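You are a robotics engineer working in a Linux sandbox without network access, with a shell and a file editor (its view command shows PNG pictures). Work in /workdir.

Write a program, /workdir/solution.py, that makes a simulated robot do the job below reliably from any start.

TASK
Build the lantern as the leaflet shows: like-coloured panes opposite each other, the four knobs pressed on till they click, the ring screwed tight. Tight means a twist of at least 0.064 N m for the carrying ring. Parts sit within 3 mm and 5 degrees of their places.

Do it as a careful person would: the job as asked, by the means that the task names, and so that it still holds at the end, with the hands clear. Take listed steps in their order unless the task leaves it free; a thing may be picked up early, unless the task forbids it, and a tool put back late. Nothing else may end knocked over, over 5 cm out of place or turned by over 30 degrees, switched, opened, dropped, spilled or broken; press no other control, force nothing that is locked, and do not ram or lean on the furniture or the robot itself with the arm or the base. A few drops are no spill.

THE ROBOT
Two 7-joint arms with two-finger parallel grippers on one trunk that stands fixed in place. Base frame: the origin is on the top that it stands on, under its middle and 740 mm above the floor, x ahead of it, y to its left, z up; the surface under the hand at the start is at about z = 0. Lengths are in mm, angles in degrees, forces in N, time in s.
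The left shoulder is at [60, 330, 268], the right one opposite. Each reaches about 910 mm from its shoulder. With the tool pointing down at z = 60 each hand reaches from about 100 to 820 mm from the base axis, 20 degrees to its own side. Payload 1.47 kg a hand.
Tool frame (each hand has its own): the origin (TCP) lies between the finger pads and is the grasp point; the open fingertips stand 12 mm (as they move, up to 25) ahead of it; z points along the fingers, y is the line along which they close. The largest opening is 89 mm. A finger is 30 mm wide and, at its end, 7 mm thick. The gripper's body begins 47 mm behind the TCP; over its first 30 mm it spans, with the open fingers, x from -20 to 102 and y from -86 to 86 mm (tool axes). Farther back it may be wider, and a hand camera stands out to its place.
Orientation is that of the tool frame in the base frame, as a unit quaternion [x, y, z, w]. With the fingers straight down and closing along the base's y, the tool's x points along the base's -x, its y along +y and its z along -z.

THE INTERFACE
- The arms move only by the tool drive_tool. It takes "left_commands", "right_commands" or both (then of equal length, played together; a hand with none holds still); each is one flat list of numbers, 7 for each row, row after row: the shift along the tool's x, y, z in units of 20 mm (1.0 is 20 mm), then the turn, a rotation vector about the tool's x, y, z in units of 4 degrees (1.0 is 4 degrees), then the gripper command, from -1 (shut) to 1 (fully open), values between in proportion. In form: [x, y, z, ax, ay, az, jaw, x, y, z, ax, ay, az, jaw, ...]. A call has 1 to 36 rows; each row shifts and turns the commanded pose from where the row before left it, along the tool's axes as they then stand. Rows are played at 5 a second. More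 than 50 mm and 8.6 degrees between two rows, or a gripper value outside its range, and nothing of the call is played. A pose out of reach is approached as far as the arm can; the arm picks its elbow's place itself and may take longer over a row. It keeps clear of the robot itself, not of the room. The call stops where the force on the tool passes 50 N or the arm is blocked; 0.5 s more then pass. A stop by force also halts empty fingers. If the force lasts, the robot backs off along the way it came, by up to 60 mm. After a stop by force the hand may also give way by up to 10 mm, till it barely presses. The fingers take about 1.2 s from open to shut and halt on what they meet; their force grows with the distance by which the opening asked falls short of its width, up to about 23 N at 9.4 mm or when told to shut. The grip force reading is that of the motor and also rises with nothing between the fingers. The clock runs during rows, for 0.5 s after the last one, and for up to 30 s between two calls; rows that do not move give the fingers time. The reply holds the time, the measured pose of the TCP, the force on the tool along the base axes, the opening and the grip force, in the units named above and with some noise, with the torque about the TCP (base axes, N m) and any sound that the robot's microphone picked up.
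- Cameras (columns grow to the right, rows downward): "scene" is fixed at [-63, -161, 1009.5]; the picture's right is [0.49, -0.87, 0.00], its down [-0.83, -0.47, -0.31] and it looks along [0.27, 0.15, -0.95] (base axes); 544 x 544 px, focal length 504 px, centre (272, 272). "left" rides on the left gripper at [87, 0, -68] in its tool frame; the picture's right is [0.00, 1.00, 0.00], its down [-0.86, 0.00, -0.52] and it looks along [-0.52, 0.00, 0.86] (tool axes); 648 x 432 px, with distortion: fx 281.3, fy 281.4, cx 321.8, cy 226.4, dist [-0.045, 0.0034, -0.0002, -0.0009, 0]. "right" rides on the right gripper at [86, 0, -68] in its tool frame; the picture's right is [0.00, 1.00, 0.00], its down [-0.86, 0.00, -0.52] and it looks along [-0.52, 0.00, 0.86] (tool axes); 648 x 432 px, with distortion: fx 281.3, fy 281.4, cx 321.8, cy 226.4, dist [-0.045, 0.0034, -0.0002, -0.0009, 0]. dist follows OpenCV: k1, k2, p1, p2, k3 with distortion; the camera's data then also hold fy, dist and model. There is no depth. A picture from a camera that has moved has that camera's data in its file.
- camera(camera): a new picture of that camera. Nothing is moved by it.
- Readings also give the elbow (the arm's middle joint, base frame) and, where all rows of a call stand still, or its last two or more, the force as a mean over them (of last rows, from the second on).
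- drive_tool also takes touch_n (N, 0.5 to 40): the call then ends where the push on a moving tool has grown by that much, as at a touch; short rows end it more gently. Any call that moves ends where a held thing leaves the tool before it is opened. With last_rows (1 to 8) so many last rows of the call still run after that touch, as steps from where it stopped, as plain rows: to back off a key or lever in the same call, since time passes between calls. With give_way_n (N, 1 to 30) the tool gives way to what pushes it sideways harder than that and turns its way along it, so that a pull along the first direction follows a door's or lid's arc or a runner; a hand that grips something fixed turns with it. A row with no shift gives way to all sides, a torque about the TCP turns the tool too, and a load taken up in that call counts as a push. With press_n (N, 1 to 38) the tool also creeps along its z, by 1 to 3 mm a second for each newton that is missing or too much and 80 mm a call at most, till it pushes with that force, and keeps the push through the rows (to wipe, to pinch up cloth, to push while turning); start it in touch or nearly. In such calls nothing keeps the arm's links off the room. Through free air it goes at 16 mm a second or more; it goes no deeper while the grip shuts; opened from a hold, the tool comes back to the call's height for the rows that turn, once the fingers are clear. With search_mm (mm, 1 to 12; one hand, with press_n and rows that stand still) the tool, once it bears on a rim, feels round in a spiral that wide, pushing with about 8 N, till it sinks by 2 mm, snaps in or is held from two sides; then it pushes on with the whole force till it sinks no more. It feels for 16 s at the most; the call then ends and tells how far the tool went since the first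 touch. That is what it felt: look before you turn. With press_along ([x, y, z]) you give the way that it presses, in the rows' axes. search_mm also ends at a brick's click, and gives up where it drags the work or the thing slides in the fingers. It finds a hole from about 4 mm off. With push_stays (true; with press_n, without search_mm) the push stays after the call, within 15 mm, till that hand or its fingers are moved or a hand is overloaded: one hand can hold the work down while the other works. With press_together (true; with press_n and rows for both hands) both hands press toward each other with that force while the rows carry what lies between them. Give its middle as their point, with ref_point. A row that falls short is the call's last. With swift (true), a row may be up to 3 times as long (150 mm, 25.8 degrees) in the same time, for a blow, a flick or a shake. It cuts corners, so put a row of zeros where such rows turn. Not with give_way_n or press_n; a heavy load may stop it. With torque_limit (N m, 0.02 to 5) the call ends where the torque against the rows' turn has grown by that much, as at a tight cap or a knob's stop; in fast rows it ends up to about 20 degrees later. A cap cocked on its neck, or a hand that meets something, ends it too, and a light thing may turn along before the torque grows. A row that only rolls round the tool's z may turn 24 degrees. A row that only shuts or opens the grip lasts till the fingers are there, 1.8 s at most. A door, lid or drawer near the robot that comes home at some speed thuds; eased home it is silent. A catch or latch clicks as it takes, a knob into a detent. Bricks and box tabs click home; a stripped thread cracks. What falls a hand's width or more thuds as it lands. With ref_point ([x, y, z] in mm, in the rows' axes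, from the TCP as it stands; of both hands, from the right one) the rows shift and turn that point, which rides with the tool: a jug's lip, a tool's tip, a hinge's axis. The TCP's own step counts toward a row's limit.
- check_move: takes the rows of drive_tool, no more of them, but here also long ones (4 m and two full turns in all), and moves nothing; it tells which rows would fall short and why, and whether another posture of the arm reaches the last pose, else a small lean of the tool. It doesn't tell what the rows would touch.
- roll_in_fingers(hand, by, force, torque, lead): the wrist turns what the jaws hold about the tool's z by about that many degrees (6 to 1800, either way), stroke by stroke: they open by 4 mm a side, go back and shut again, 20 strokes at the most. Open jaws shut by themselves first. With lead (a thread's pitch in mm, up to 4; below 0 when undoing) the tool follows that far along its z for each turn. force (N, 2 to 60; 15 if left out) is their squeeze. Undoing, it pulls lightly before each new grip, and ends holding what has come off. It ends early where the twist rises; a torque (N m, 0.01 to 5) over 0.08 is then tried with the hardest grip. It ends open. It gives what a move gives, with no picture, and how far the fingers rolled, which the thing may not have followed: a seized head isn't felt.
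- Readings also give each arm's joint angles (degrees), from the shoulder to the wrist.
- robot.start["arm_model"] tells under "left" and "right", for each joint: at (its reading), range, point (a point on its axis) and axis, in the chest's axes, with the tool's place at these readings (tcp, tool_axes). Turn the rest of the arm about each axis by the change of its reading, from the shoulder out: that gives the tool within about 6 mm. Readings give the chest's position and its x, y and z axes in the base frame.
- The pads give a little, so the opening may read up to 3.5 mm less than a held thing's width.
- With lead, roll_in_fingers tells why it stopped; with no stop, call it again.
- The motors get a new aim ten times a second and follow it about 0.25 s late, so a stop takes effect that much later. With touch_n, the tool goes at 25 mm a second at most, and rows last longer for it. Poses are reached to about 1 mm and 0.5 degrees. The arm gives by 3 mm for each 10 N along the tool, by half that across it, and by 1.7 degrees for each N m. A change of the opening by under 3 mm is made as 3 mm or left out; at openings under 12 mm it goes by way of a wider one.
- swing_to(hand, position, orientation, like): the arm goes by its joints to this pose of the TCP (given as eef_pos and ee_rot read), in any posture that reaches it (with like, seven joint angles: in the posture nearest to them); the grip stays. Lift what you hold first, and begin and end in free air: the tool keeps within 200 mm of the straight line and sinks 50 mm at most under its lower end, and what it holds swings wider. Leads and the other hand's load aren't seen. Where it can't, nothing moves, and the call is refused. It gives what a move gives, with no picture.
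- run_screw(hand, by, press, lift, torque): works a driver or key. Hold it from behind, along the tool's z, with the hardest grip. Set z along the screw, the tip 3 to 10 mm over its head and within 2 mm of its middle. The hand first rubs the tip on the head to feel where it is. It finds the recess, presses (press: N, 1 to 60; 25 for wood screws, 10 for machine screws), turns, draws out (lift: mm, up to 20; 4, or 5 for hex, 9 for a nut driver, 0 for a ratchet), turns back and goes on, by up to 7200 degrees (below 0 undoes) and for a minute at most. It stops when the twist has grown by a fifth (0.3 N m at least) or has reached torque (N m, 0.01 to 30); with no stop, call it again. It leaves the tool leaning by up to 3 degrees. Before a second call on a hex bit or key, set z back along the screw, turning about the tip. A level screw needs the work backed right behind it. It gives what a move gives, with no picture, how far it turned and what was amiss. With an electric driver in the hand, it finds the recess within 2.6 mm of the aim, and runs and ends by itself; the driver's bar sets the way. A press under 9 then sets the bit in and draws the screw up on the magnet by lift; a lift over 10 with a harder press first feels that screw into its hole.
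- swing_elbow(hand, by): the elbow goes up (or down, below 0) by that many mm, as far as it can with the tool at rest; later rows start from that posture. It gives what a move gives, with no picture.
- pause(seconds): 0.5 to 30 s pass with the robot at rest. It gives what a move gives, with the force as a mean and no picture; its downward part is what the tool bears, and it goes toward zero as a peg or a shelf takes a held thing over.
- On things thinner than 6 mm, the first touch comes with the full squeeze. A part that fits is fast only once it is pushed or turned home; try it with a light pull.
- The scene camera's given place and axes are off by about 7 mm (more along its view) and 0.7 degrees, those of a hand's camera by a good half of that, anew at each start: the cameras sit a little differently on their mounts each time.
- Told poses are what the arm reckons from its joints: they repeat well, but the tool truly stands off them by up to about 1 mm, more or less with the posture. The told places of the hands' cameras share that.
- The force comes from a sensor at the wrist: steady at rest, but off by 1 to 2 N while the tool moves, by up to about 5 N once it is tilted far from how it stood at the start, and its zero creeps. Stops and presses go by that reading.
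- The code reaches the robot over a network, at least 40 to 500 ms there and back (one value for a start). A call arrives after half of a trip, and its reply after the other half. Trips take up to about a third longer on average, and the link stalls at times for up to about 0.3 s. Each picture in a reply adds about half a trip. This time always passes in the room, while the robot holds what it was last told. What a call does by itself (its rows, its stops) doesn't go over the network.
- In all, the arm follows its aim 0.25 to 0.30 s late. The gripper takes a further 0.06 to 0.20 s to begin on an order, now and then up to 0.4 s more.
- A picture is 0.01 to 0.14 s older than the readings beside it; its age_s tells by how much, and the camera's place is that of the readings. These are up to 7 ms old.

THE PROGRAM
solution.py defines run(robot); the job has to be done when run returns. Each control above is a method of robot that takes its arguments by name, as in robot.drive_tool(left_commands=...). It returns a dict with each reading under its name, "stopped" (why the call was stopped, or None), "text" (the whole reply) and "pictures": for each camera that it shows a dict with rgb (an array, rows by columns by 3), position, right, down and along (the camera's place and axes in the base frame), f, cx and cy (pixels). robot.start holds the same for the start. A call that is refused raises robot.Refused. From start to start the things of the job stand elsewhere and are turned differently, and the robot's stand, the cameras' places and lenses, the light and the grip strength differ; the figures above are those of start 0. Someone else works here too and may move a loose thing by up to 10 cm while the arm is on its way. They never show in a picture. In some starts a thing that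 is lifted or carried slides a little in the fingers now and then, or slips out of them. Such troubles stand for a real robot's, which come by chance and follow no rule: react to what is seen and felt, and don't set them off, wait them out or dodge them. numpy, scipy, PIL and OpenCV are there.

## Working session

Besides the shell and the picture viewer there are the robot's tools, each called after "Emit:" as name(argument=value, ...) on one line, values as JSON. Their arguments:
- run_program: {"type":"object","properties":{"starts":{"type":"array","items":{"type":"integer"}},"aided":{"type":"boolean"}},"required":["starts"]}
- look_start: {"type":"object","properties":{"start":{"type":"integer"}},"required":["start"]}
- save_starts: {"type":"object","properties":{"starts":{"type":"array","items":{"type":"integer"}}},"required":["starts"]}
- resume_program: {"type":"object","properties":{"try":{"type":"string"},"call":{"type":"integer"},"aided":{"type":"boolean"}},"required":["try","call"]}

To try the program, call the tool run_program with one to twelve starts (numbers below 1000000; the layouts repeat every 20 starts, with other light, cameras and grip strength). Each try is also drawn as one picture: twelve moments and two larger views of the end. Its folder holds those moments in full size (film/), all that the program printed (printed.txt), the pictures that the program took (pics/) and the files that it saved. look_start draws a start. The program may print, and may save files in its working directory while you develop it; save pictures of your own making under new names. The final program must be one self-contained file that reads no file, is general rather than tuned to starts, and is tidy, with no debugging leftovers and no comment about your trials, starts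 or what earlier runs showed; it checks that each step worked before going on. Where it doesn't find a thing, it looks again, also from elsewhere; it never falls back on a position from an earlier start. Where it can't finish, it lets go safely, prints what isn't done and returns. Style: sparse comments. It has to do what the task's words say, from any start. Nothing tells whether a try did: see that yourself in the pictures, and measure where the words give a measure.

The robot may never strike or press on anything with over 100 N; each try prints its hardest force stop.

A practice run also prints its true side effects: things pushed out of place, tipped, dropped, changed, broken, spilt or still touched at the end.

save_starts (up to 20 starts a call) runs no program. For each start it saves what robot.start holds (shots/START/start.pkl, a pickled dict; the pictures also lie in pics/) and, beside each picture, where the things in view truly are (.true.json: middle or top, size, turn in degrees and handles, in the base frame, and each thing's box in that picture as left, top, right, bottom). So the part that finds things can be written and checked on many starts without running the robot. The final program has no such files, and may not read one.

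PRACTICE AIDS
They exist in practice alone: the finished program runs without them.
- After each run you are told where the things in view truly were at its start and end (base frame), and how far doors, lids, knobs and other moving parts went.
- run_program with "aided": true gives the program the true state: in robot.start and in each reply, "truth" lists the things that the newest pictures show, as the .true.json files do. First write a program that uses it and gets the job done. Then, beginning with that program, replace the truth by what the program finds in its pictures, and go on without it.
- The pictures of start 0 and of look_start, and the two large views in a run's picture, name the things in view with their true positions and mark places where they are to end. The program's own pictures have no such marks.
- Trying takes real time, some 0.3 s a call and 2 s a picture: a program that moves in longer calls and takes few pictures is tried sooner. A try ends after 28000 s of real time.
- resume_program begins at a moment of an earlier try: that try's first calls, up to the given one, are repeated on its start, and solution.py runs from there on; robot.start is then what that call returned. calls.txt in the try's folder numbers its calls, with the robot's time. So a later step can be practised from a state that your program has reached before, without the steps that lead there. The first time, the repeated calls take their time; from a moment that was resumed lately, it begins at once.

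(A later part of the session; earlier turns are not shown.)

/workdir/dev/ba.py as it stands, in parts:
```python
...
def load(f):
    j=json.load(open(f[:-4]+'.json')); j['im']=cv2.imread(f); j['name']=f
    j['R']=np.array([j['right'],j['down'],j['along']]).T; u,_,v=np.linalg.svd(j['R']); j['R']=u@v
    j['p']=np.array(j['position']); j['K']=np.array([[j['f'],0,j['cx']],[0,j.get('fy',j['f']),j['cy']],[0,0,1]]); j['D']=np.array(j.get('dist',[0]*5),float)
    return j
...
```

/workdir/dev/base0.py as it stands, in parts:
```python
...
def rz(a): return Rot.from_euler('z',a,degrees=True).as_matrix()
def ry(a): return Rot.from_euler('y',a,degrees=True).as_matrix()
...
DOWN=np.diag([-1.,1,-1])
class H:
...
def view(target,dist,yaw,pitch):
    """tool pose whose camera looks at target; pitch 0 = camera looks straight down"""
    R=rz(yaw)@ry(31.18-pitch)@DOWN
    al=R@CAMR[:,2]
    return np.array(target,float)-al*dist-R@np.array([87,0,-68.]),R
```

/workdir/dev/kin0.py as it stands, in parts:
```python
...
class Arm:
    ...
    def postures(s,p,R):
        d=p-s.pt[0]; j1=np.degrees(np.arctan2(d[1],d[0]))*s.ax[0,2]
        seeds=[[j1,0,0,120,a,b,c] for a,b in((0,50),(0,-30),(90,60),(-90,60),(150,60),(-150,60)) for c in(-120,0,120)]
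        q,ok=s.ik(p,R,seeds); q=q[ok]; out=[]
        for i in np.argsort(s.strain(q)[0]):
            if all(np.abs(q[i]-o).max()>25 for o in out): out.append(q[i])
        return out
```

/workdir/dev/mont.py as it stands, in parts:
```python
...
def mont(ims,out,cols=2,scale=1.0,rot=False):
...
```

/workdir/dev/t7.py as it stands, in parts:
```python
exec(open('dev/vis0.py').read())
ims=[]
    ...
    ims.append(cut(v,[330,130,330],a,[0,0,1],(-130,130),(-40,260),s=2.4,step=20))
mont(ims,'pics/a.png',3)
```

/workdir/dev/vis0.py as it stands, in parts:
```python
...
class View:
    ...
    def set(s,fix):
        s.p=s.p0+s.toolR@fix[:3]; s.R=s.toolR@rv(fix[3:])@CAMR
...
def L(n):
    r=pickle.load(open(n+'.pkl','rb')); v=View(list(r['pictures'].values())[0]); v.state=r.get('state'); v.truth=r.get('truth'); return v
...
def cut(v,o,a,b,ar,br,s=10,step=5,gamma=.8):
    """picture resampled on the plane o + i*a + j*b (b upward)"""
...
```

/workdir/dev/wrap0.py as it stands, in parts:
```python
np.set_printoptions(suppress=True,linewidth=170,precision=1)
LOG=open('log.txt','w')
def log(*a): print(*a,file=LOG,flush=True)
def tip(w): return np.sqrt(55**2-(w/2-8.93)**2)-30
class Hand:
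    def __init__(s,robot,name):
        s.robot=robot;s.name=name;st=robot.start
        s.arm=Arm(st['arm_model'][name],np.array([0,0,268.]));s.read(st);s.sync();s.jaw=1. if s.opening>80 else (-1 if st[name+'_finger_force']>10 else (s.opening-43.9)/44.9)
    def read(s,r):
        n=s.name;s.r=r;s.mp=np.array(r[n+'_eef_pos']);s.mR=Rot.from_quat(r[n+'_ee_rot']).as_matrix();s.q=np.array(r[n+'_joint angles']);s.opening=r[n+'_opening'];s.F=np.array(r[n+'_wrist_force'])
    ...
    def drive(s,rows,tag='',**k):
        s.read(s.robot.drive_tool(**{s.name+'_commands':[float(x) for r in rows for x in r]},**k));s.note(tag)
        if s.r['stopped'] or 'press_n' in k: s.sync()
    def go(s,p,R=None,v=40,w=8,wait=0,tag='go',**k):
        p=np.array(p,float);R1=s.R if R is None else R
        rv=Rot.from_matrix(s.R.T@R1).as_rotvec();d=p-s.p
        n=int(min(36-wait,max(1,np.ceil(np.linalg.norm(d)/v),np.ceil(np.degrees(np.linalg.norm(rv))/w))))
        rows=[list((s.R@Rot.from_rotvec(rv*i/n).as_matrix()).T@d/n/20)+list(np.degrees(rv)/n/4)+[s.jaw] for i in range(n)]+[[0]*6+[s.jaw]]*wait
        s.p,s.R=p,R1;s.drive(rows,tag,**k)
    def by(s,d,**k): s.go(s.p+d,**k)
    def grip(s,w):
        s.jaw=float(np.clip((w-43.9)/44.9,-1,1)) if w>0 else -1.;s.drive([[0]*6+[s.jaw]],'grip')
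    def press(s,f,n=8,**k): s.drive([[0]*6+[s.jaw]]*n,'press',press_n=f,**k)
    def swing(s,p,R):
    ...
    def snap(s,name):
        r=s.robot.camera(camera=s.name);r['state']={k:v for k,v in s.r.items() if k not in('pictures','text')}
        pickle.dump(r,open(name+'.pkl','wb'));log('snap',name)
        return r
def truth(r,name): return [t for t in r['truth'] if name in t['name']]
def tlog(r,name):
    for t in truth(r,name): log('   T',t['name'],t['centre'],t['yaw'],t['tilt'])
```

Emit:
run_program(starts=[30,31,32,34,35,36,38,39], aided=true)

```text
start 30: the program ran to its end; ended at 32 s after 23 calls; force stops 0; side effects: none; picture: runs/008_start30/film.png
truly, at the start (base frame, mm): lantern plinth middle [196.0, 47.0, 32.0], turned -13.0 degrees; copper oil burner middle [355.0, 123.0, 28.0], turned -112.0 degrees; grooved post middle [401.0, 416.0, 78.0], turned -90.0 degrees; red jali pane middle [371.0, -67.0, 63.0], turned 0.0 degrees; grooved post middle [401.0, 366.0, 78.0], turned -90.0 degrees; green jali pane middle [371.0, -167.0, 63.0], turned 0.0 degrees; grooved post middle [401.0, 316.0, 78.0], turned -90.0 degrees; red jali pane middle [371.0, -117.0, 63.0], turned 0.0 degrees; grooved post middle [401.0, 266.0, 78.0], turned -90.0 degrees; green jali pane middle [371.0, -217.0, 63.0], turned 0.0 degrees; domed lantern roof middle [281.0, 346.0, 53.0], turned -90.0 degrees; acorn knob middle [279.0, -98.0, 20.0], turned -39.0 degrees; acorn knob middle [231.0, -98.0, 20.0], turned 178.0 degrees; acorn knob middle [192.0, -123.0, 8.0], turned 61.0 degrees; acorn knob middle [271.0, -130.0, 20.0], turned 115.0 degrees; carrying ring middle [343.0, 217.0, 18.0], turned -62.0 degrees
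truly, at the end (base frame, mm): lantern plinth middle [196.0, 47.0, 32.0], turned -13.0 degrees; copper oil burner middle [355.0, 123.0, 28.0], turned -112.0 degrees; grooved post middle [401.0, 416.0, 78.0], turned -90.0 degrees; red jali pane middle [371.0, -67.0, 63.0], turned 0.0 degrees; grooved post middle [401.0, 366.0, 78.0], turned -90.0 degrees; green jali pane middle [371.0, -167.0, 63.0], turned 0.0 degrees; red jali pane middle [371.0, -117.0, 63.0], turned 0.0 degrees; grooved post middle [401.0, 266.0, 78.0], turned -90.0 degrees; green jali pane middle [371.0, -217.0, 63.0], turned 0.0 degrees; domed lantern roof middle [281.0, 346.0, 53.0], turned -90.0 degrees; acorn knob middle [279.0, -98.0, 20.0], turned -39.0 degrees; acorn knob middle [231.0, -98.0, 20.0], turned 178.0 degrees; acorn knob middle [192.0, -123.0, 8.0], turned 61.0 degrees; acorn knob middle [271.0, -130.0, 20.0], turned 115.0 degrees; carrying ring middle [343.0, 217.0, 18.0], turned -62.0 degrees; lantern set board middle [331.0, 96.0, 16.0], turned -90.0 degrees

start 31: the program ran to its end; ended at 38 s after 23 calls; force stops 0; side effects: none; picture: runs/008_start31/film.png
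truly, at the start (base frame, mm): lantern plinth middle [253.0, 33.0, 34.0], turned 12.0 degrees; copper oil burner middle [323.0, 154.0, 28.0], turned 146.0 degrees; grooved post middle [401.0, 416.0, 78.0], turned -90.0 degrees; red jali pane middle [371.0, -67.0, 63.0], turned 0.0 degrees; grooved post middle [401.0, 366.0, 78.0], turned -90.0 degrees; green jali pane middle [371.0, -167.0, 63.0], turned 0.0 degrees; grooved post middle [401.0, 316.0, 78.0], turned -90.0 degrees; red jali pane middle [371.0, -117.0, 63.0], turned 0.0 degrees; grooved post middle [401.0, 266.0, 78.0], turned -90.0 degrees; green jali pane middle [371.0, -217.0, 63.0], turned 0.0 degrees; domed lantern roof middle [281.0, 346.0, 53.0], turned -90.0 degrees; acorn knob middle [215.0, -159.0, 20.0], turned 162.0 degrees; acorn knob middle [309.0, -274.0, 11.0], turned -59.0 degrees; acorn knob middle [196.0, -233.0, 8.0], turned 158.0 degrees; acorn knob middle [439.0, -284.0, 8.0], turned 64.0 degrees; carrying ring middle [404.0, -26.0, 18.0], turned -109.0 degrees
truly, at the end (base frame, mm): lantern plinth middle [253.0, 33.0, 34.0], turned 12.0 degrees; copper oil burner middle [323.0, 154.0, 28.0], turned 146.0 degrees; grooved post middle [401.0, 416.0, 78.0], turned -90.0 degrees; red jali pane middle [371.0, -67.0, 63.0], turned 0.0 degrees; grooved post middle [401.0, 366.0, 78.0], turned -90.0 degrees; green jali pane middle [371.0, -167.0, 63.0], turned 0.0 degrees; grooved post middle [401.0, 316.0, 78.0], turned -90.0 degrees; red jali pane middle [371.0, -117.0, 63.0], turned 0.0 degrees; grooved post middle [401.0, 266.0, 78.0], turned -90.0 degrees; green jali pane middle [371.0, -217.0, 63.0], turned 0.0 degrees; domed lantern roof middle [281.0, 346.0, 53.0],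 turned -90.0 degrees; acorn knob middle [215.0, -159.0, 20.0], turned 162.0 degrees; acorn knob middle [309.0, -274.0, 11.0], turned -59.0 degrees; acorn knob middle [196.0, -233.0, 8.0], turned 158.0 degrees; acorn knob middle [439.0, -284.0, 8.0], turned 64.0 degrees; carrying ring middle [404.0, -26.0, 18.0], turned -109.0 degrees

start 32: the program ran to its end; ended at 26 s after 23 calls; force stops 0; side effects: none; picture: runs/008_start32/film.png
truly, at the start (base frame, mm): lantern plinth middle [296.0, 64.0, 34.0], turned -170.0 degrees; copper oil burner middle [417.0, 97.0, 28.0], turned -3.0 degrees; grooved post middle [401.0, 416.0, 78.0], turned -90.0 degrees; red jali pane middle [371.0, -67.0, 63.0], turned 0.0 degrees; grooved post middle [401.0, 366.0, 78.0], turned -90.0 degrees; green jali pane middle [371.0, -167.0, 63.0], turned 0.0 degrees; grooved post middle [401.0, 316.0, 78.0], turned -90.0 degrees; red jali pane middle [371.0, -117.0, 63.0], turned 0.0 degrees; grooved post middle [401.0, 266.0, 78.0], turned -90.0 degrees; green jali pane middle [371.0, -217.0, 63.0], turned 0.0 degrees; domed lantern roof middle [281.0, 346.0, 53.0], turned -90.0 degrees; acorn knob middle [192.0, -257.0, 13.0], turned 169.0 degrees; acorn knob middle [442.0, -258.0, 20.0], turned -160.0 degrees; acorn knob middle [225.0, -61.0, 20.0], turned -153.0 degrees; acorn knob middle [380.0, -259.0, 20.0], turned -118.0 degrees; carrying ring middle [457.0, -133.0, 14.0], turned 40.0 degrees
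truly, at the end (base frame, mm): lantern plinth middle [296.0, 64.0, 34.0], turned -170.0 degrees; copper oil burner middle [417.0, 97.0, 28.0], turned -3.0 degrees; grooved post middle [401.0, 416.0, 78.0], turned -90.0 degrees; red jali pane middle [371.0, -67.0, 63.0], turned 0.0 degrees; grooved post middle [401.0, 366.0, 78.0], turned -90.0 degrees; green jali pane middle [371.0, -167.0, 63.0], turned 0.0 degrees; grooved post middle [401.0, 316.0, 78.0], turned -90.0 degrees; red jali pane middle [371.0, -117.0, 63.0], turned 0.0 degrees; grooved post middle [401.0, 266.0, 78.0], turned -90.0 degrees; green jali pane middle [371.0, -217.0, 63.0], turned 0.0 degrees; domed lantern roof middle [281.0, 346.0, 53.0], turned -90.0 degrees; acorn knob middle [192.0, -257.0, 13.0], turned 169.0 degrees; acorn knob middle [442.0, -258.0, 20.0], turned -160.0 degrees; acorn knob middle [225.0, -61.0, 20.0], turned -153.0 degrees; acorn knob middle [380.0, -259.0, 20.0], turned -118.0 degrees; carrying ring middle [457.0, -133.0, 14.0], turned 40.0 degrees

start 34: the program ran to its end; ended at 30 s after 23 calls; force stops 0; side effects: none; picture: runs/008_start34/film.png
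truly, at the start (base frame, mm): lantern plinth middle [168.0, 66.0, 34.0], turned 113.0 degrees; copper oil burner middle [384.0, 81.0, 28.0], turned -122.0 degrees; grooved post middle [351.0, 316.0, 78.0], turned -90.0 degrees; red jali pane middle [321.0, -167.0, 63.0], turned 0.0 degrees; grooved post middle [351.0, 266.0, 78.0], turned -90.0 degrees; green jali pane middle [321.0, -267.0, 63.0], turned 0.0 degrees; grooved post middle [351.0, 216.0, 78.0], turned -90.0 degrees; red jali pane middle [321.0, -217.0, 63.0], turned 0.0 degrees; grooved post middle [351.0, 166.0, 78.0], turned -90.0 degrees; green jali pane middle [321.0, -317.0, 63.0], turned 0.0 degrees; domed lantern roof middle [231.0, 246.0, 53.0], turned -90.0 degrees; acorn knob middle [212.0, -337.0, 20.0], turned 146.0 degrees; acorn knob middle [395.0, -285.0, 20.0], turned 98.0 degrees; acorn knob middle [143.0, -240.0, 8.0], turned -166.0 degrees; acorn knob middle [270.0, -117.0, 20.0], turned 160.0 degrees; carrying ring middle [360.0, -10.0, 18.0], turned 30.0 degrees
truly, at the end (base frame, mm): lantern plinth middle [168.0, 66.0, 34.0], turned 113.0 degrees; copper oil burner middle [384.0, 81.0, 28.0], turned -122.0 degrees; grooved post middle [351.0, 316.0, 78.0], turned -90.0 degrees; red jali pane middle [321.0, -167.0, 63.0], turned 0.0 degrees; grooved post middle [351.0, 266.0, 78.0], turned -90.0 degrees; green jali pane middle [321.0, -267.0, 63.0], turned 0.0 degrees; grooved post middle [351.0, 216.0, 78.0], turned -90.0 degrees; red jali pane middle [321.0, -217.0, 63.0], turned 0.0 degrees; grooved post middle [351.0, 166.0, 78.0], turned -90.0 degrees; green jali pane middle [321.0, -317.0, 63.0], turned 0.0 degrees; domed lantern roof middle [231.0, 246.0, 53.0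], turned -90.0 degrees; acorn knob middle [212.0, -337.0, 20.0], turned 146.0 degrees; acorn knob middle [395.0, -285.0, 20.0], turned 98.0 degrees; acorn knob middle [143.0, -240.0, 8.0], turned -166.0 degrees; acorn knob middle [270.0, -117.0, 20.0], turned 160.0 degrees; carrying ring middle [360.0, -10.0, 18.0], turned 30.0 degrees

start 35: the program ran to its end; ended at 33 s after 23 calls; force stops 0; side effects: none; picture: runs/008_start35/film.png
truly, at the start (base frame, mm): lantern plinth middle [241.0, -4.0, 34.0], turned -90.0 degrees; copper oil burner middle [434.0, -80.0, 18.0], turned 111.0 degrees; grooved post middle [351.0, 316.0, 78.0], turned -90.0 degrees; red jali pane middle [321.0, -167.0, 63.0], turned 0.0 degrees; grooved post middle [351.0, 266.0, 78.0], turned -90.0 degrees; green jali pane middle [321.0, -267.0, 63.0], turned 0.0 degrees; grooved post middle [351.0, 216.0, 78.0], turned -90.0 degrees; red jali pane middle [321.0, -217.0, 63.0], turned 0.0 degrees; grooved post middle [351.0, 166.0, 78.0], turned -90.0 degrees; green jali pane middle [321.0, -317.0, 63.0], turned 0.0 degrees; domed lantern roof middle [231.0, 246.0, 53.0], turned -90.0 degrees; acorn knob middle [168.0, -154.0, 20.0], turned -147.0 degrees; acorn knob middle [223.0, 101.0, 20.0], turned -145.0 degrees; acorn knob middle [173.0, -352.0, 20.0], turned -60.0 degrees; acorn knob middle [202.0, -264.0, 20.0], turned 88.0 degrees; carrying ring middle [410.0, -147.0, 13.0], turned 139.0 degrees
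truly, at the end (base frame, mm): lantern plinth middle [241.0, -4.0, 34.0], turned -90.0 degrees; copper oil burner middle [434.0, -80.0, 18.0], turned 111.0 degrees; red jali pane middle [321.0, -167.0, 63.0], turned 0.0 degrees; green jali pane middle [321.0, -267.0, 63.0], turned 0.0 degrees; grooved post middle [351.0, 216.0, 78.0], turned -90.0 degrees; red jali pane middle [321.0, -217.0, 63.0], turned 0.0 degrees; grooved post middle [351.0, 166.0, 78.0], turned -90.0 degrees; green jali pane middle [321.0, -317.0, 63.0], turned 0.0 degrees; domed lantern roof middle [231.0, 246.0, 53.0], turned -90.0 degrees; acorn knob middle [168.0, -154.0, 20.0], turned -147.0 degrees; acorn knob middle [223.0, 101.0, 20.0], turned -145.0 degrees; acorn knob middle [173.0, -352.0, 20.0], turned -60.0 degrees; acorn knob middle [202.0, -264.0, 20.0], turned 88.0 degrees; carrying ring middle [410.0, -147.0, 13.0], turned 139.0 degrees; lantern set board middle [281.0, -4.0, 16.0], turned -90.0 degrees; jali lantern leaflet middle [568.0, -27.0, 133.0], turned -93.0 degrees

start 36: the program ran to its end; ended at 31 s after 23 calls; force stops 0; side effects: none; picture: runs/008_start36/film.png
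truly, at the start (base frame, mm): lantern plinth middle [153.0, 186.0, 31.0], turned 102.0 degrees; copper oil burner middle [282.0, 244.0, 28.0], turned 118.0 degrees; grooved post middle [356.0, 413.0, 78.0], turned -88.0 degrees; red jali pane middle [343.0, -71.0, 63.0], turned 2.0 degrees; grooved post middle [358.0, 363.0, 78.0], turned -88.0 degrees; green jali pane middle [347.0, -171.0, 63.0], turned 2.0 degrees; grooved post middle [360.0, 313.0, 78.0], turned -88.0 degrees; red jali pane middle [345.0, -121.0, 63.0], turned 2.0 degrees; grooved post middle [361.0, 263.0, 78.0], turned -88.0 degrees; green jali pane middle [349.0, -221.0, 63.0], turned 2.0 degrees; domed lantern roof middle [239.0, 338.0, 53.0], turned -88.0 degrees; acorn knob middle [226.0, -298.0, 8.0], turned -39.0 degrees; acorn knob middle [164.0, -240.0, 8.0], turned 25.0 degrees; acorn knob middle [163.0, 41.0, 8.0], turned -129.0 degrees; acorn knob middle [168.0, -51.0, 8.0], turned 130.0 degrees; carrying ring middle [338.0, 59.0, 18.0], turned 146.0 degrees
truly, at the end (base frame, mm): lantern plinth middle [153.0, 186.0, 31.0], turned 102.0 degrees; copper oil burner middle [282.0, 244.0, 28.0], turned 118.0 degrees; red jali pane middle [343.0, -71.0, 63.0], turned 2.0 degrees; green jali pane middle [347.0, -171.0, 63.0], turned 2.0 degrees; grooved post middle [360.0, 313.0, 78.0], turned -88.0 degrees; red jali pane middle [345.0, -121.0, 63.0], turned 2.0 degrees; grooved post middle [361.0, 263.0, 78.0], turned -88.0 degrees; green jali pane middle [349.0, -221.0, 63.0], turned 2.0 degrees; domed lantern roof middle [239.0, 338.0, 53.0], turned -88.0 degrees; acorn knob middle [226.0, -298.0, 8.0], turned -39.0 degrees; acorn knob middle [164.0, -240.0, 8.0], turned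 25.0 degrees; acorn knob middle [163.0, 41.0, 8.0], turned -129.0 degrees; acorn knob middle [168.0, -51.0, 8.0], turned 130.0 degrees; carrying ring middle [338.0, 59.0, 18.0], turned 146.0 degrees; lantern set board middle [297.0, 90.0, 16.0], turned -88.0 degrees; jali lantern leaflet middle [558.0, 43.0, 133.0], turned -93.0 degrees

start 38: the program ran to its end; ended at 30 s after 23 calls; force stops 0; side effects: none; picture: runs/008_start38/film.png
truly, at the start (base frame, mm): lantern plinth middle [306.0, 141.0, 34.0], turned -97.0 degrees; copper oil burner middle [479.0, -171.0, 19.0], turned -81.0 degrees; grooved post middle [401.0, 366.0, 78.0], turned -90.0 degrees; red jali pane middle [371.0, -117.0, 63.0], turned 0.0 degrees; grooved post middle [401.0, 316.0, 78.0], turned -90.0 degrees; green jali pane middle [371.0, -217.0, 63.0], turned 0.0 degrees; grooved post middle [401.0, 266.0, 78.0], turned -90.0 degrees; red jali pane middle [371.0, -167.0, 63.0], turned 0.0 degrees; grooved post middle [401.0, 216.0, 78.0], turned -90.0 degrees; green jali pane middle [371.0, -267.0, 63.0], turned 0.0 degrees; domed lantern roof middle [281.0, 296.0, 53.0], turned -90.0 degrees; acorn knob middle [183.0, -107.0, 8.0], turned -137.0 degrees; acorn knob middle [272.0, -16.0, 20.0], turned -24.0 degrees; acorn knob middle [183.0, -74.0, 8.0], turned 162.0 degrees; acorn knob middle [230.0, -144.0, 20.0], turned -33.0 degrees; carrying ring middle [455.0, 221.0, 14.0], turned 41.0 degrees
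truly, at the end (base frame, mm): lantern plinth middle [306.0, 141.0, 34.0], turned -97.0 degrees; copper oil burner middle [479.0, -171.0, 19.0], turned -81.0 degrees; grooved post middle [401.0, 366.0, 78.0], turned -90.0 degrees; red jali pane middle [371.0, -117.0, 63.0], turned 0.0 degrees; grooved post middle [401.0, 316.0, 78.0], turned -90.0 degrees; green jali pane middle [371.0, -217.0, 63.0], turned 0.0 degrees; grooved post middle [401.0, 266.0, 78.0], turned -90.0 degrees; red jali pane middle [371.0, -167.0, 63.0], turned 0.0 degrees; grooved post middle [401.0, 216.0, 78.0], turned -90.0 degrees; green jali pane middle [371.0, -267.0, 63.0], turned 0.0 degrees; domed lantern roof middle [281.0, 296.0, 53.0], turned -90.0 degrees; acorn knob middle [183.0, -107.0, 8.0], turned -137.0 degrees; acorn knob middle [272.0, -16.0, 20.0], turned -24.0 degrees; acorn knob middle [183.0, -74.0, 8.0], turned 162.0 degrees; acorn knob middle [230.0, -144.0, 20.0], turned -33.0 degrees; carrying ring middle [455.0, 221.0, 14.0], turned 41.0 degrees

start 39: the program ran to its end; ended at 30 s after 23 calls; force stops 0; side effects: none; picture: runs/008_start39/film.png
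truly, at the start (base frame, mm): lantern plinth middle [218.0, 174.0, 34.0], turned 7.0 degrees; copper oil burner middle [478.0, 171.0, 18.0], turned 42.0 degrees; grooved post middle [401.0, 416.0, 78.0], turned -90.0 degrees; red jali pane middle [371.0, -67.0, 63.0], turned 0.0 degrees; grooved post middle [401.0, 366.0, 78.0], turned -90.0 degrees; green jali pane middle [371.0, -167.0, 63.0], turned 0.0 degrees; grooved post middle [401.0, 316.0, 78.0], turned -90.0 degrees; red jali pane middle [371.0, -117.0, 63.0], turned 0.0 degrees; grooved post middle [401.0, 266.0, 78.0], turned -90.0 degrees; green jali pane middle [371.0, -217.0, 63.0], turned 0.0 degrees; domed lantern roof middle [281.0, 346.0, 53.0], turned -90.0 degrees; acorn knob middle [212.0, -244.0, 20.0], turned 137.0 degrees; acorn knob middle [438.0, -254.0, 20.0], turned -96.0 degrees; acorn knob middle [166.0, 24.0, 8.0], turned 9.0 degrees; acorn knob middle [308.0, 65.0, 20.0], turned -104.0 degrees; carrying ring middle [462.0, -99.0, 13.0], turned 55.0 degrees
truly, at the end (base frame, mm): lantern plinth middle [218.0, 174.0, 34.0], turned 7.0 degrees; copper oil burner middle [478.0, 171.0, 18.0], turned 42.0 degrees; grooved post middle [401.0, 416.0, 78.0], turned -90.0 degrees; red jali pane middle [371.0, -67.0, 63.0], turned 0.0 degrees; grooved post middle [401.0, 366.0, 78.0], turned -90.0 degrees; green jali pane middle [371.0, -167.0, 63.0], turned 0.0 degrees; grooved post middle [401.0, 316.0, 78.0], turned -90.0 degrees; red jali pane middle [371.0, -117.0, 63.0], turned 0.0 degrees; grooved post middle [401.0, 266.0, 78.0], turned -90.0 degrees; green jali pane middle [371.0, -217.0, 63.0], turned 0.0 degrees; domed lantern roof middle [281.0, 346.0, 53.0], turned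 -90.0 degrees; acorn knob middle [212.0, -244.0, 20.0], turned 137.0 degrees; acorn knob middle [438.0, -254.0, 20.0], turned -96.0 degrees; acorn knob middle [166.0, 24.0, 8.0], turned 9.0 degrees; acorn knob middle [308.0, 65.0, 20.0], turned -104.0 degrees; carrying ring middle [462.0, -99.0, 13.0], turned 55.0 degrees
```

Emit:
resume_program(try="006_start12", call=177, aided=true)

```text
start 12: the program ran to its end; ended at 282 s after 22 calls; force stops 0; side effects: none; picture: runs/009_start12/film.png
truly, at the start (base frame, mm): lantern plinth middle [296.0, 64.0, 34.0], turned -170.0 degrees; copper oil burner middle [417.0, 97.0, 28.0], turned -3.0 degrees; grooved post middle [401.0, 416.0, 78.0], turned -90.0 degrees; red jali pane middle [371.0, -67.0, 63.0], turned 0.0 degrees; grooved post middle [401.0, 366.0, 78.0], turned -90.0 degrees; green jali pane middle [371.0, -167.0, 63.0], turned 0.0 degrees; grooved post middle [401.0, 316.0, 78.0], turned -90.0 degrees; red jali pane middle [371.0, -117.0, 63.0], turned 0.0 degrees; grooved post middle [401.0, 266.0, 78.0], turned -90.0 degrees; green jali pane middle [371.0, -217.0, 63.0], turned 0.0 degrees; domed lantern roof middle [281.0, 346.0, 53.0], turned -90.0 degrees; acorn knob middle [442.0, -258.0, 20.0], turned -160.0 degrees; acorn knob middle [225.0, -61.0, 20.0], turned -153.0 degrees; acorn knob middle [380.0, -259.0, 20.0], turned -118.0 degrees; carrying ring middle [457.0, -133.0, 14.0], turned 40.0 degrees; lantern set board middle [331.0, 96.0, 16.0], turned -90.0 degrees
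truly, at the end (base frame, mm): lantern plinth middle [300.0, 69.0, 34.0], turned -179.0 degrees; grooved post middle [257.0, 112.0, 96.0], turned -89.0 degrees; grooved post middle [343.0, 113.0, 96.0], turned -90.0 degrees; green jali pane middle [343.0, 70.0, 97.0], turned 90.0 degrees; grooved post middle [257.0, 26.0, 96.0], turned -89.0 degrees; red jali pane middle [300.0, 27.0, 97.0], turned 0.0 degrees; grooved post middle [343.0, 27.0, 96.0], turned -90.0 degrees; green jali pane middle [257.0, 70.0, 97.0], turned 90.0 degrees; domed lantern roof middle [301.0, 70.0, 178.0], turned -90.0 degrees; acorn knob middle [192.0, -257.0, 13.0], turned 169.0 degrees; acorn knob middle [442.0, -258.0, 20.0], turned -160.0 degrees; acorn knob middle [225.0, -61.0, 20.0], turned -153.0 degrees; acorn knob middle [380.0, -259.0, 20.0], turned -118.0 degrees; carrying ring middle [457.0, -133.0, 14.0], turned 39.0 degrees; lantern set board middle [331.0, 96.0, 16.0], turned -90.0 degrees; jali lantern leaflet middle [578.0, 221.0, 133.0], turned -87.0 degrees
```

```bash
cd /workdir; cat > dev/t8.py <<'E'
exec(open('dev/vis0.py').read())
import glob
ims=[]
for d in sorted(glob.glob('runs/00[78]_*'))[:9]:
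    v=L(d+'/s3'); ims.append(v.rgb[:,:,::-1])
mont(ims,'pics/a.png',3)
ims=[]
for i,c in enumerate([(225,-61,20),(192,-257,13),(380,-259,20),(442,-258,20),(457,-133,14)]):
    v=L('runs/009_start12/k%d'%i); v.set(np.array([-4.05,2.28,3.71,.13,.04,.13]))
    ims.append(cut(v,c,[1,0,0],[0,1,0],(-35,35),(-35,35),s=6,step=10))
mont(ims,'pics/b.png',3)
E
python dev/t8.py
```

```text
(no output)
```

View /workdir/pics/a.png

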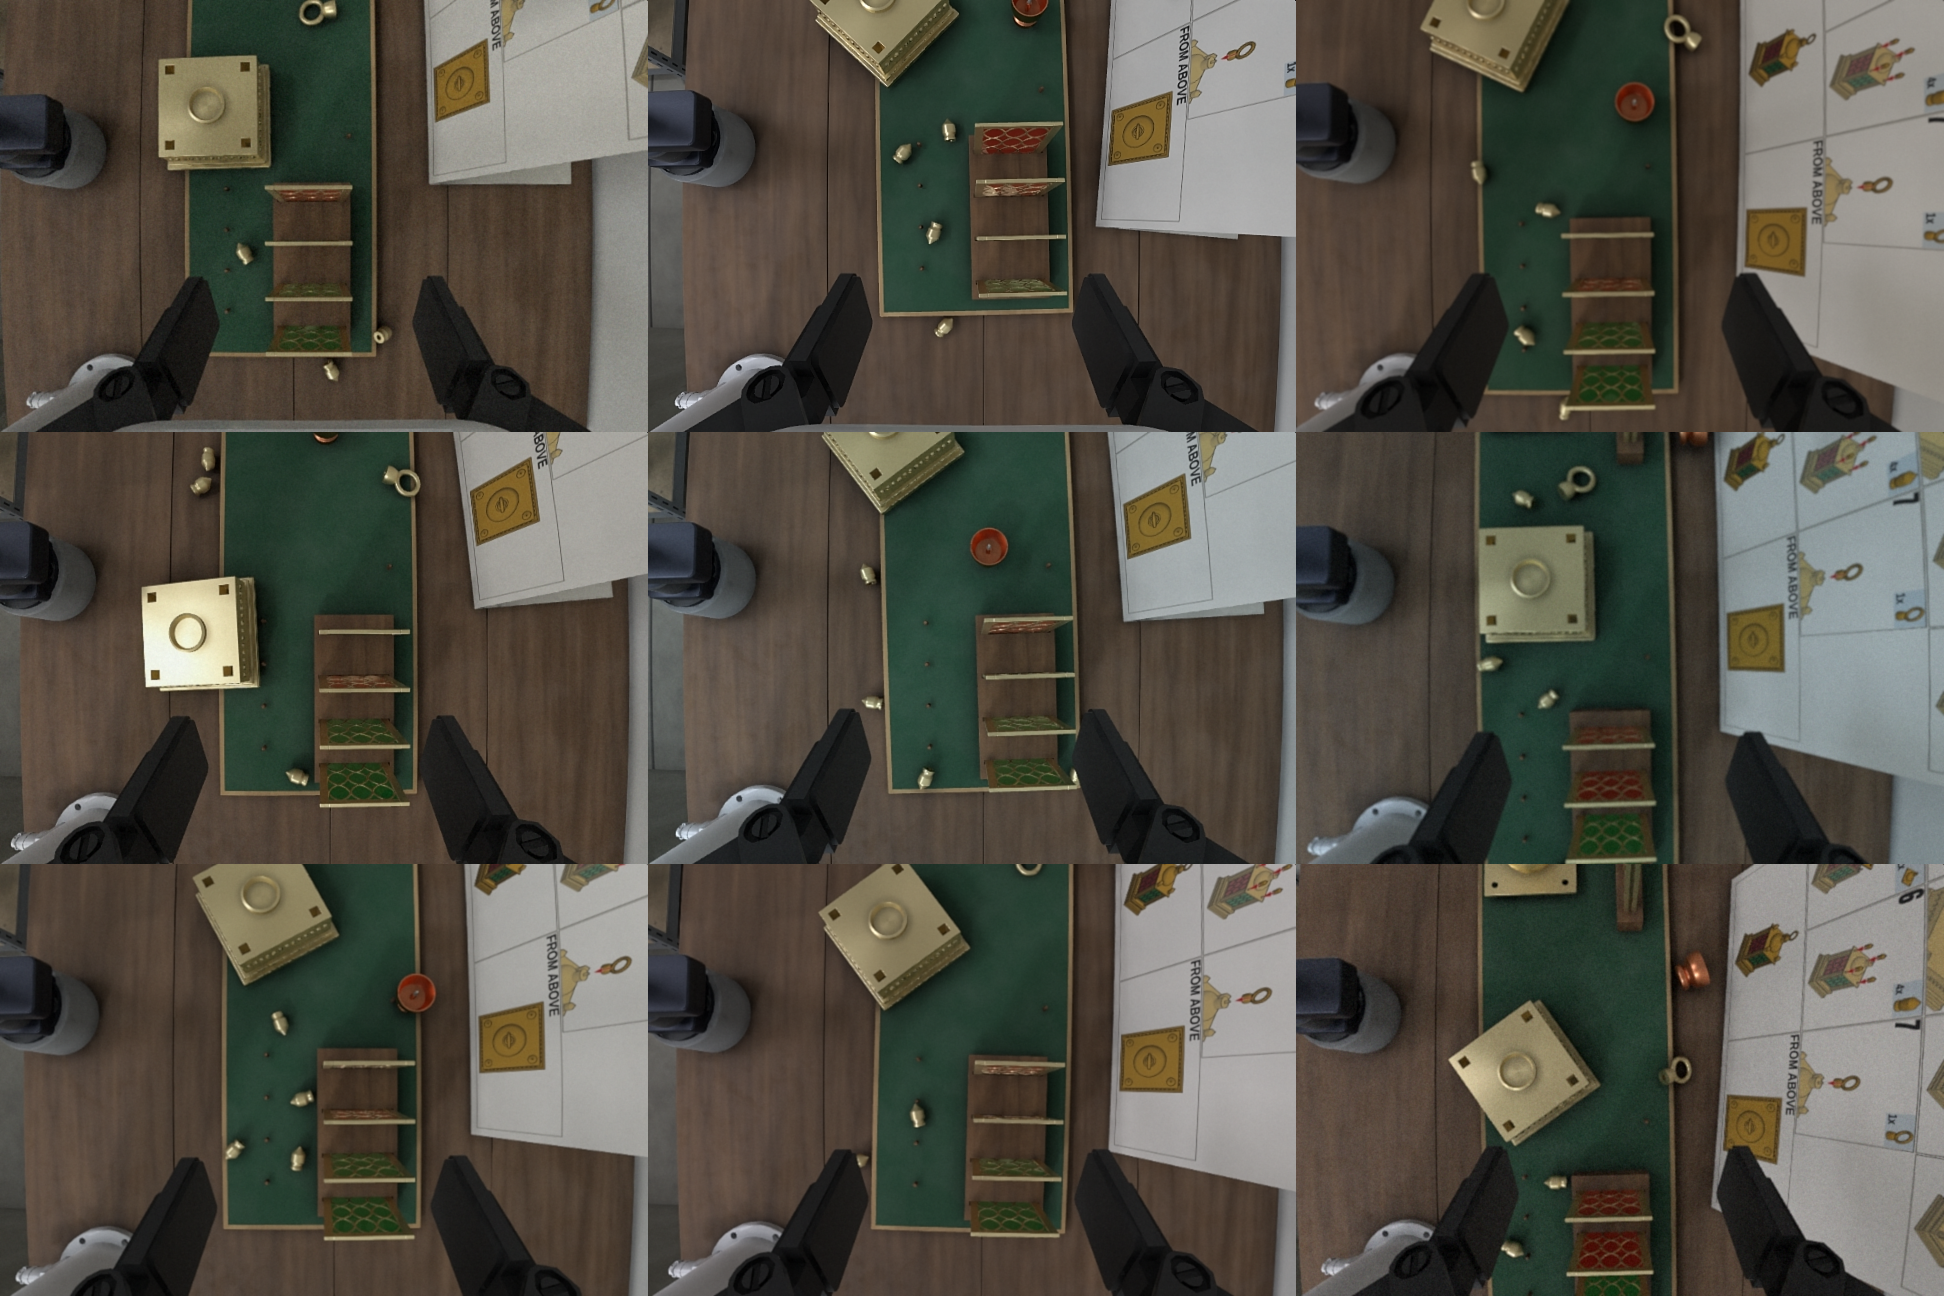

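View /workdir/pics/b.png

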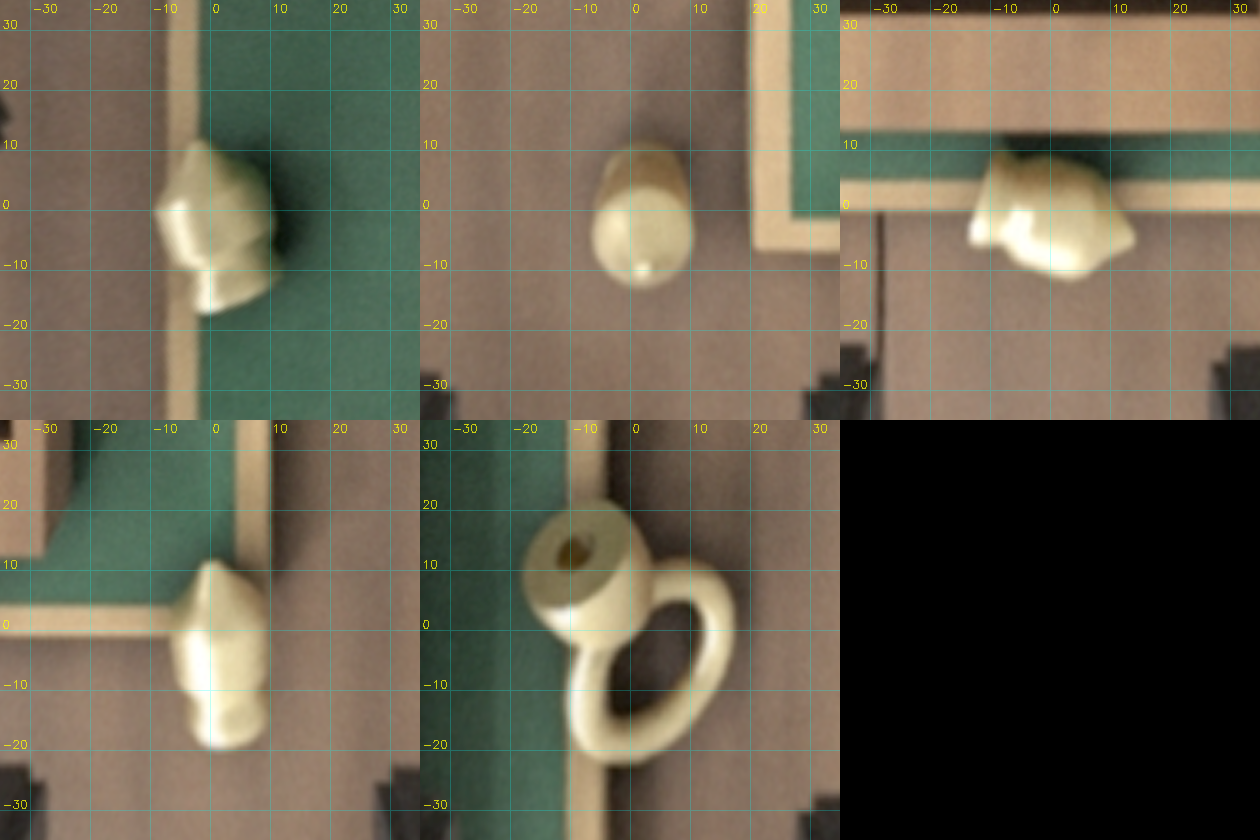

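```bash
cd /workdir; cat > dev/e6.py <<'E'
U=np.array([0,0,1.])
def dirv(a): return rz(a)[:,0]
def run(robot):
    Lh,Rh=Hand(robot,'left'),Hand(robot,'right');H=Rh
    Lh.swing([330,400,330],rz(90)@DOWN)
    def pick(c,a,n,w=26):
        R=rz(a+180)@DOWN;p=np.array(c,float)+7*dirv(a);p[2]=38.7
        H.grip(w);H.swing(p+U*150,R);H.go(p+U*20);H.go(p,v=4,touch_n=5);H.grip(0);H.by(U*30,v=10);H.snap(n+'_held');H.by(U*190)
    def put(P,n,f,az=-90):
        R=rz(az)@ry(87)@DOWN;m=R@np.array([-20,0,19.4]);P=np.array(P,float)
        H.swing(P+U*90-m,R);H.go(P+U*18-m,v=20,wait=2);H.snap(n+'_over');Lh.snap(n+'_overL');H.go(P-U*2-m,v=1,touch_n=f)
    p,R=view([300,40,160],260,140,50);Lh.swing(p,R)
    pick((225,-61,20),103,'k0');put((257,27,149),'k0',2);H.drive([[0]*6+[-1]]*3,'rest');Lh.snap('k0_touchL')
    H.by(-U*10,v=.5,touch_n=25);H.drive([[0]*6+[-1]]*3,'rest');H.snap('k0_pressed');H.grip(30);H.by(U*80);tlog(Lh.snap('k0_doneL'),'knob')
    pick((442,-258,20),93,'k3');put((343,27,149),'k3',2);H.grip(30);H.by(U*80);tlog(Lh.snap('k3_looseL'),'knob')
    R=rz(-90)@DOWN;H.swing([343,27,250],R);H.snap('k3_loose');H.go([343,27,149+8+25],v=10,touch_n=5);H.grip(0);H.by(U*30,v=4);H.snap('k3_reheld');H.by(U*60)
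    Lh.swing([330,400,330],rz(90)@DOWN)
    H.go([343,113,270],rz(-135)@DOWN);H.go([343,113,205],wait=2);H.snap('k3_over2');H.go([343,113,175],v=1,touch_n=2);H.grip(30);H.by(U*50);H.snap('k3_loose2');H.grip(0)
    H.go([343,113,195],v=1,touch_n=1.5);H.by(-U*12,v=.5,touch_n=25);H.by(U*80);tlog(H.snap('k3_done'),'knob')
    # upright knob, pressed in the grip
    H.grip(30);R=rz(-90)@DOWN;H.swing([192,-257,260],R);H.go([192,-257,60]);H.go([192,-257,33],v=5,touch_n=5);H.grip(0);H.by(U*30,v=10);H.snap('k1_held');H.by(U*200)
    H.swing([257,113,270],rz(-45)@DOWN);H.go([257,113,205],wait=2);H.snap('k1_over');H.go([257,113,175],v=1,touch_n=2);H.press(25,n=20);H.grip(30);H.by(U*90);tlog(H.snap('k1_done'),'knob')
    # ring
    a=-50;R=rz(a+180)@DOWN;p=np.array([447.7,-122,38.7])-10*dirv(a)
    H.swing(p+U*170,R);H.go(p+U*30);H.go(p,v=4,touch_n=5);H.grip(0);H.by(U*40,v=10);tlog(H.snap('r_held'),'carrying')
    R=rz(-90)@ry(-15)@DOWN;H.go([340,-45,90],R);H.snap('r_2');H.by(-U*55,v=3,touch_n=3);H.grip(46);H.by(U*40);r=H.snap('r_down');tlog(r,'carrying')
    c=np.array(truth(r,'carrying')[0]['centre'])+[0,6,0];R=rz(-90)@DOWN;H.go([c[0],c[1],80],R);H.snap('r_pre');H.go([c[0],c[1],13+tip(36)],v=4,touch_n=5);H.grip(0);H.by(U*30,v=10);tlog(H.snap('r_held2'),'carrying');H.by(-U*30*0+[0,-60,0]);H.by(U*220)
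    R=rz(-90)@ry(99)@DOWN;m=R@np.array([-29.6,0,tip(36)-4.4-4.7]);P=np.array([300.5,70,209]);H.swing(P+U*70-m,R);H.go(P+U*16-m,v=20,wait=2);tlog(H.snap('r_over'),'carrying')
    p,R=view([300,70,225],230,90,70);Lh.swing(p,R);Lh.snap('r_overL')
    H.go(P-U*2-m,v=1,touch_n=2);Lh.snap('r_touchL');H.grip(50);H.by(U*70);tlog(Lh.snap('r_looseL'),'carrying')
    Lh.swing([330,400,330],rz(90)@DOWN);H.grip(20);H.swing([300.5,70,330],rz(-180)@DOWN);H.snap('r_loose')
E
cat dev/base0.py dev/kin0.py dev/wrap0.py dev/e6.py > solution.py; python - <<'E'
import sys
src=open('/workdir/solution.py').read().replace("open('log.txt','w')","sys.stdout");exec(src)
st=pickle.load(open('/workdir/shots/12/start.pkl','rb'))
a=Arm(st['arm_model']['left'],np.array([0,0,268.]))
for p,R in (view([300,40,160],260,140,50),view([300,70,225],230,90,70)): print(p,R[:,2],a.postures(p,R)[:1])
print(rz(-90)@ry(-15)@DOWN)
E
```

```text
[372.7 -21.  290.8] [-0.2  0.2 -0.9] [array([47. , 14.9,  0. , 86.1,  2.3, 97.7,  7. ])]
[300.  -35.7 305.2] [ 0.   0.6 -0.8] [array([ 66.5,  22.4,  -0.4,  76.8, -16.3, 116.1, -26.4])]
[[-0.   1.   0. ]
 [ 1.   0.  -0.3]
 [-0.3  0.  -1. ]]
```

```bash
cd /workdir; sed -i 's/260,140,50/260,235,55/; s/230,90,70/230,270,70/; s/ry(-15)/ry(15)/' dev/e6.py; cat dev/base0.py dev/kin0.py dev/wrap0.py dev/e6.py > solution.py; python - <<'E'
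import sys
src=open('/workdir/solution.py').read().replace("open('log.txt','w')","sys.stdout");exec(src)
st=pickle.load(open('/workdir/shots/12/start.pkl','rb'))
a=Arm(st['arm_model']['left'],np.array([0,0,268.]))
for p,R in (view([300,40,160],260,235,55),view([300,70,225],230,270,70)): print(p,R[:,2],a.postures(p,R)[:1])
E
```

```text
[360.8 126.8 282.1] [-0.2 -0.3 -0.9] [array([ 20.4, -18.9,  -0.6, 128.7,  23.3,  77.8,  68.4])]
[300.  175.7 305.2] [-0.  -0.6 -0.8] [array([  5. , -49.1,  -2. , 151.5,  38.3,  77.8,  85.2])]
```

Emit:
resume_program(try="006_start12", call=177, aided=true)

```text
start 12: the program crashed; ended at 314 s after 42 calls; force stops 0; side effects: none; picture: runs/010_start12/film.png
truly, at the start (base frame, mm): lantern plinth middle [296.0, 64.0, 34.0], turned -170.0 degrees; copper oil burner middle [417.0, 97.0, 28.0], turned -3.0 degrees; grooved post middle [401.0, 416.0, 78.0], turned -90.0 degrees; red jali pane middle [371.0, -67.0, 63.0], turned 0.0 degrees; grooved post middle [401.0, 366.0, 78.0], turned -90.0 degrees; green jali pane middle [371.0, -167.0, 63.0], turned 0.0 degrees; grooved post middle [401.0, 316.0, 78.0], turned -90.0 degrees; red jali pane middle [371.0, -117.0, 63.0], turned 0.0 degrees; grooved post middle [401.0, 266.0, 78.0], turned -90.0 degrees; green jali pane middle [371.0, -217.0, 63.0], turned 0.0 degrees; domed lantern roof middle [281.0, 346.0, 53.0], turned -90.0 degrees; acorn knob middle [442.0, -258.0, 20.0], turned -160.0 degrees; acorn knob middle [225.0, -61.0, 20.0], turned -153.0 degrees; acorn knob middle [380.0, -259.0, 20.0], turned -118.0 degrees; carrying ring middle [457.0, -133.0, 14.0], turned 40.0 degrees; lantern set board middle [331.0, 96.0, 16.0], turned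 -90.0 degrees
truly, at the end (base frame, mm): lantern plinth middle [300.0, 69.0, 34.0], turned -180.0 degrees; grooved post middle [257.0, 112.0, 96.0], turned -90.0 degrees; red jali pane middle [300.0, 113.0, 97.0], turned 0.0 degrees; grooved post middle [343.0, 113.0, 96.0], turned -90.0 degrees; green jali pane middle [343.0, 70.0, 97.0], turned 90.0 degrees; grooved post middle [257.0, 26.0, 96.0], turned -90.0 degrees; red jali pane middle [300.0, 27.0, 97.0], turned 0.0 degrees; grooved post middle [343.0, 27.0, 96.0], turned -90.0 degrees; green jali pane middle [257.0, 70.0, 97.0], turned 90.0 degrees; domed lantern roof middle [301.0, 69.0, 178.0], turned -90.0 degrees; acorn knob middle [192.0, -257.0, 13.0], turned 169.0 degrees; acorn knob middle [343.0, 27.0, 163.0], turned -100.0 degrees; acorn knob middle [257.0, 26.0, 161.0], turned -101.0 degrees; acorn knob middle [380.0, -259.0, 20.0], turned -118.0 degrees; carrying ring middle [457.0, -133.0, 14.0], turned 39.0 degrees; lantern set board middle [331.0, 96.0, 16.0], turned -90.0 degrees
Traceback (most recent call last):
  File "solution.py", line 144, in run
    R=rz(-90)@DOWN;H.swing([343,27,250],R);H.snap('k3_loose');H.go([343,27,149+8+25],v=10,touch_n=5);H.grip(0);H.by(U*30,v=4);H.snap('k3_reheld');H.by(U*60)
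                   ~~~~~~~^^^^^^^^^^^^^^^^
  File "solution.py", line 121, in swing
    raise RuntimeError('no swing')
RuntimeError: no swing
```

```bash
cd /workdir; cut -c1-260 runs/010*/log.txt | sed 's/the commanded pose now.*//; s/the force on the tool changed by as much as was asked/touch/' | grep -v '^snap' | sed 's/ T \[[^]]*\]//'
```

```text
255.0 left swing [ -15.  -39.    0.  134.    0.   85. -105.] [329.8 400.5 329.5] [-0.2  0.5 -0.5] F [-0.5 -0.1  0.1] op 44.8 0.1 []
259.2 left swing [ 20. -19.  -1. 129.  23.  78.  68.] [361.2 126.6 281.8] [ 0.4 -0.2 -0.3] F [-0.5  0.3  0.3] op 44.8 0.1 []
260.8 right grip [ 329.8 -399.8  329.8] [0. 0. 0.] F [-0.1 -0.1  0.3] op 26.6 0.0 []
263.1 right swing [ 59. -27.  -0. 149.  -0.  58. -44.] [223.1 -53.7 188.5] [-0.3  0.5 -0.2] F [-0.1  0.2  0.1] op 26.6 0.2 []
264.5 right go [223.1 -53.7  58.7] [-0.3  0.5  0. ] F [ 0.2 -0.5  0.2] op 26.6 0.0 []
266.1 right go [223.3 -53.6  38.9] [-0.1  0.6  0.2] F [-0.1  0.1  0.2] op 26.6 0.0 []
267.5 right grip [223.3 -53.6  38.7] [-0.1  0.6  0. ] F [-0.2 -0.1  0.3] op 15.5 28.3 []
268.7 right go [223.1 -54.1  68.9] [-0.3  0.1  0.2] F [-0.2  0.  -0.1] op 15.5 28.1 []
270.4 right go [223.2 -54.6 258.7] [-0.2 -0.4  0. ] F [0.3 0.1 0.7] op 15.5 27.9 []
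273.4 right swing [  2.  16.  21. 163. -68. -81.  -1.] [257.2   9.2 259.7] [ 0.2  0.5 -0.3] F [1.2 1.  2.5] op 15.5 27.7 []
275.2 right go [257.    8.7 188. ] [0. 0. 0.] F [0.7 0.7 2.2] op 15.5 27.3 []
280.0 right go [257.    9.  170.6] [0.  0.3 2.6] F [1.5 0.1 3.1] op 15.5 28.0 ["stopped in row 20 (right hand): touch; 
281.2 right rest [256.9   9.  170.6] [-0.1  0.   0. ] F [1.3 0.4 3.1] op 15.5 27.7 []
285.9 right go [255.4   9.6 168. ] [-1.6  0.6  7.4] F [ 2.6  0.1 18.5] op 15.5 28.2 ['heard: snap']
287.1 right rest [255.3   9.5 168. ] [-1.7  0.5  7.4] F [ 2.4  0.  18.7] op 15.5 27.9 []
288.9 right grip [255.4   9.5 168. ] [-1.6  0.5  7.4] F [1.1 1.1 2.4] op 30.7 0.0 []
290.0 right go [256.    8.9 240.9] [-1.  -0.1  0.3] F [1.  0.8 2.4] op 30.7 0.0 []
   T acorn knob [192.0, -257.0, 13.0] 169.0 0
   T acorn knob [442.0, -258.0, 20.0] -160.0 87
   T acorn knob [257.0, 26.0, 161.0] -101.0 0
   T acorn knob [380.0, -259.0, 20.0] -118.0 87
291.5 right grip [256.    8.9 240.8] [-1.  -0.1  0.2] F [1.  0.7 2.8] op 26.6 0.1 []
294.3 right swing [ 12. -13.  -0. 137.   0.  56. -81.] [ 441.8 -250.7  188.8] [0.2 0.3 0.1] F [0.  0.1 0.5] op 26.6 0.2 []
295.7 right go [ 441.4 -251.1   58.3] [-0.2 -0.1 -0.4] F [-0.1 -0.2  0.8] op 26.6 0.0 []
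297.3 right go [ 441.8 -251.1   38.7] [ 0.2 -0.1  0. ] F [0.1 0.2 0.3] op 26.6 0.1 []
298.7 right grip [ 441.9 -251.    38.8] [0.3 0.  0.1] F [0.2 0.  0.3] op 15.5 28.1 []
299.9 right go [ 441.3 -251.2   69. ] [-0.3 -0.2  0.3] F [ 0.1 -0.1 -0.4] op 15.5 27.7 []
301.6 right go [ 441.4 -250.9  258.1] [-0.2  0.1 -0.6] F [-0.2  0.1 -0.5] op 15.5 27.6 []
304.5 right swing [  23.  -12.   -1.  155.  106.   75. -145.] [343.2   8.7 260.6] [0.2 0.  0.6] F [0.7 0.7 2.3] op 15.5 27.6 []
306.4 right go [343.5   8.2 188.1] [ 0.5 -0.5  0.1] F [1.2 1.3 2.2] op 15.5 28.0 []
311.1 right go [343.2   9.5 171. ] [0.2 0.8 3. ] F [0.8 1.1 3.6] op 15.5 27.8 ["stopped in row 20 (right hand): touch; 
312.3 right grip [343.2   9.4 170.9] [ 0.  -0.1 -0.1] F [0.6 1.2 2.6] op 30.7 0.0 []
313.3 right go [342.6   9.1 251. ] [-0.6 -0.4  0. ] F [1.2 0.7 2.6] op 30.7 0.1 []
   T acorn knob [192.0, -257.0, 13.0] 169.0 0
   T acorn knob [343.0, 27.0, 163.0] -100.0 0
   T acorn knob [257.0, 26.0, 161.0] -101.0 0
   T acorn knob [380.0, -259.0, 20.0] -118.0 87
refused [ 51.6  -3.5  -0.  117.2   0.   66.3 -38.4] it found no way there; nothing moved
refused [  76.9   31.7  -41.2   77.8 -159.3  -78.1  125.7] it found no way there; nothing moved
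refused [ 29.2  30.6  36.1  77.6 162.1 -77.5 155.3] it found no way there; nothing moved
```

```bash
cd /workdir; tail -8 runs/010*/calls.txt; python - <<'E'
s=open('/workdir/dev/e6.py').read()
a=s.index("    p,R=view([300,40,160]");b=s.index("    R=rz(-90)@DOWN;H.swing([343,27,250]")
s=s[:a]+s[b:]
open('/workdir/dev/e7.py','w').write(s)
E
cat dev/base0.py dev/kin0.py dev/wrap0.py dev/e7.py > solution.py
```

```text
209 304.5 s swing_to
210 306.4 s drive_tool
211 306.4 s camera
212 306.5 s camera
213 311.1 s drive_tool
214 312.3 s drive_tool
215 313.3 s drive_tool
216 313.4 s camera
```

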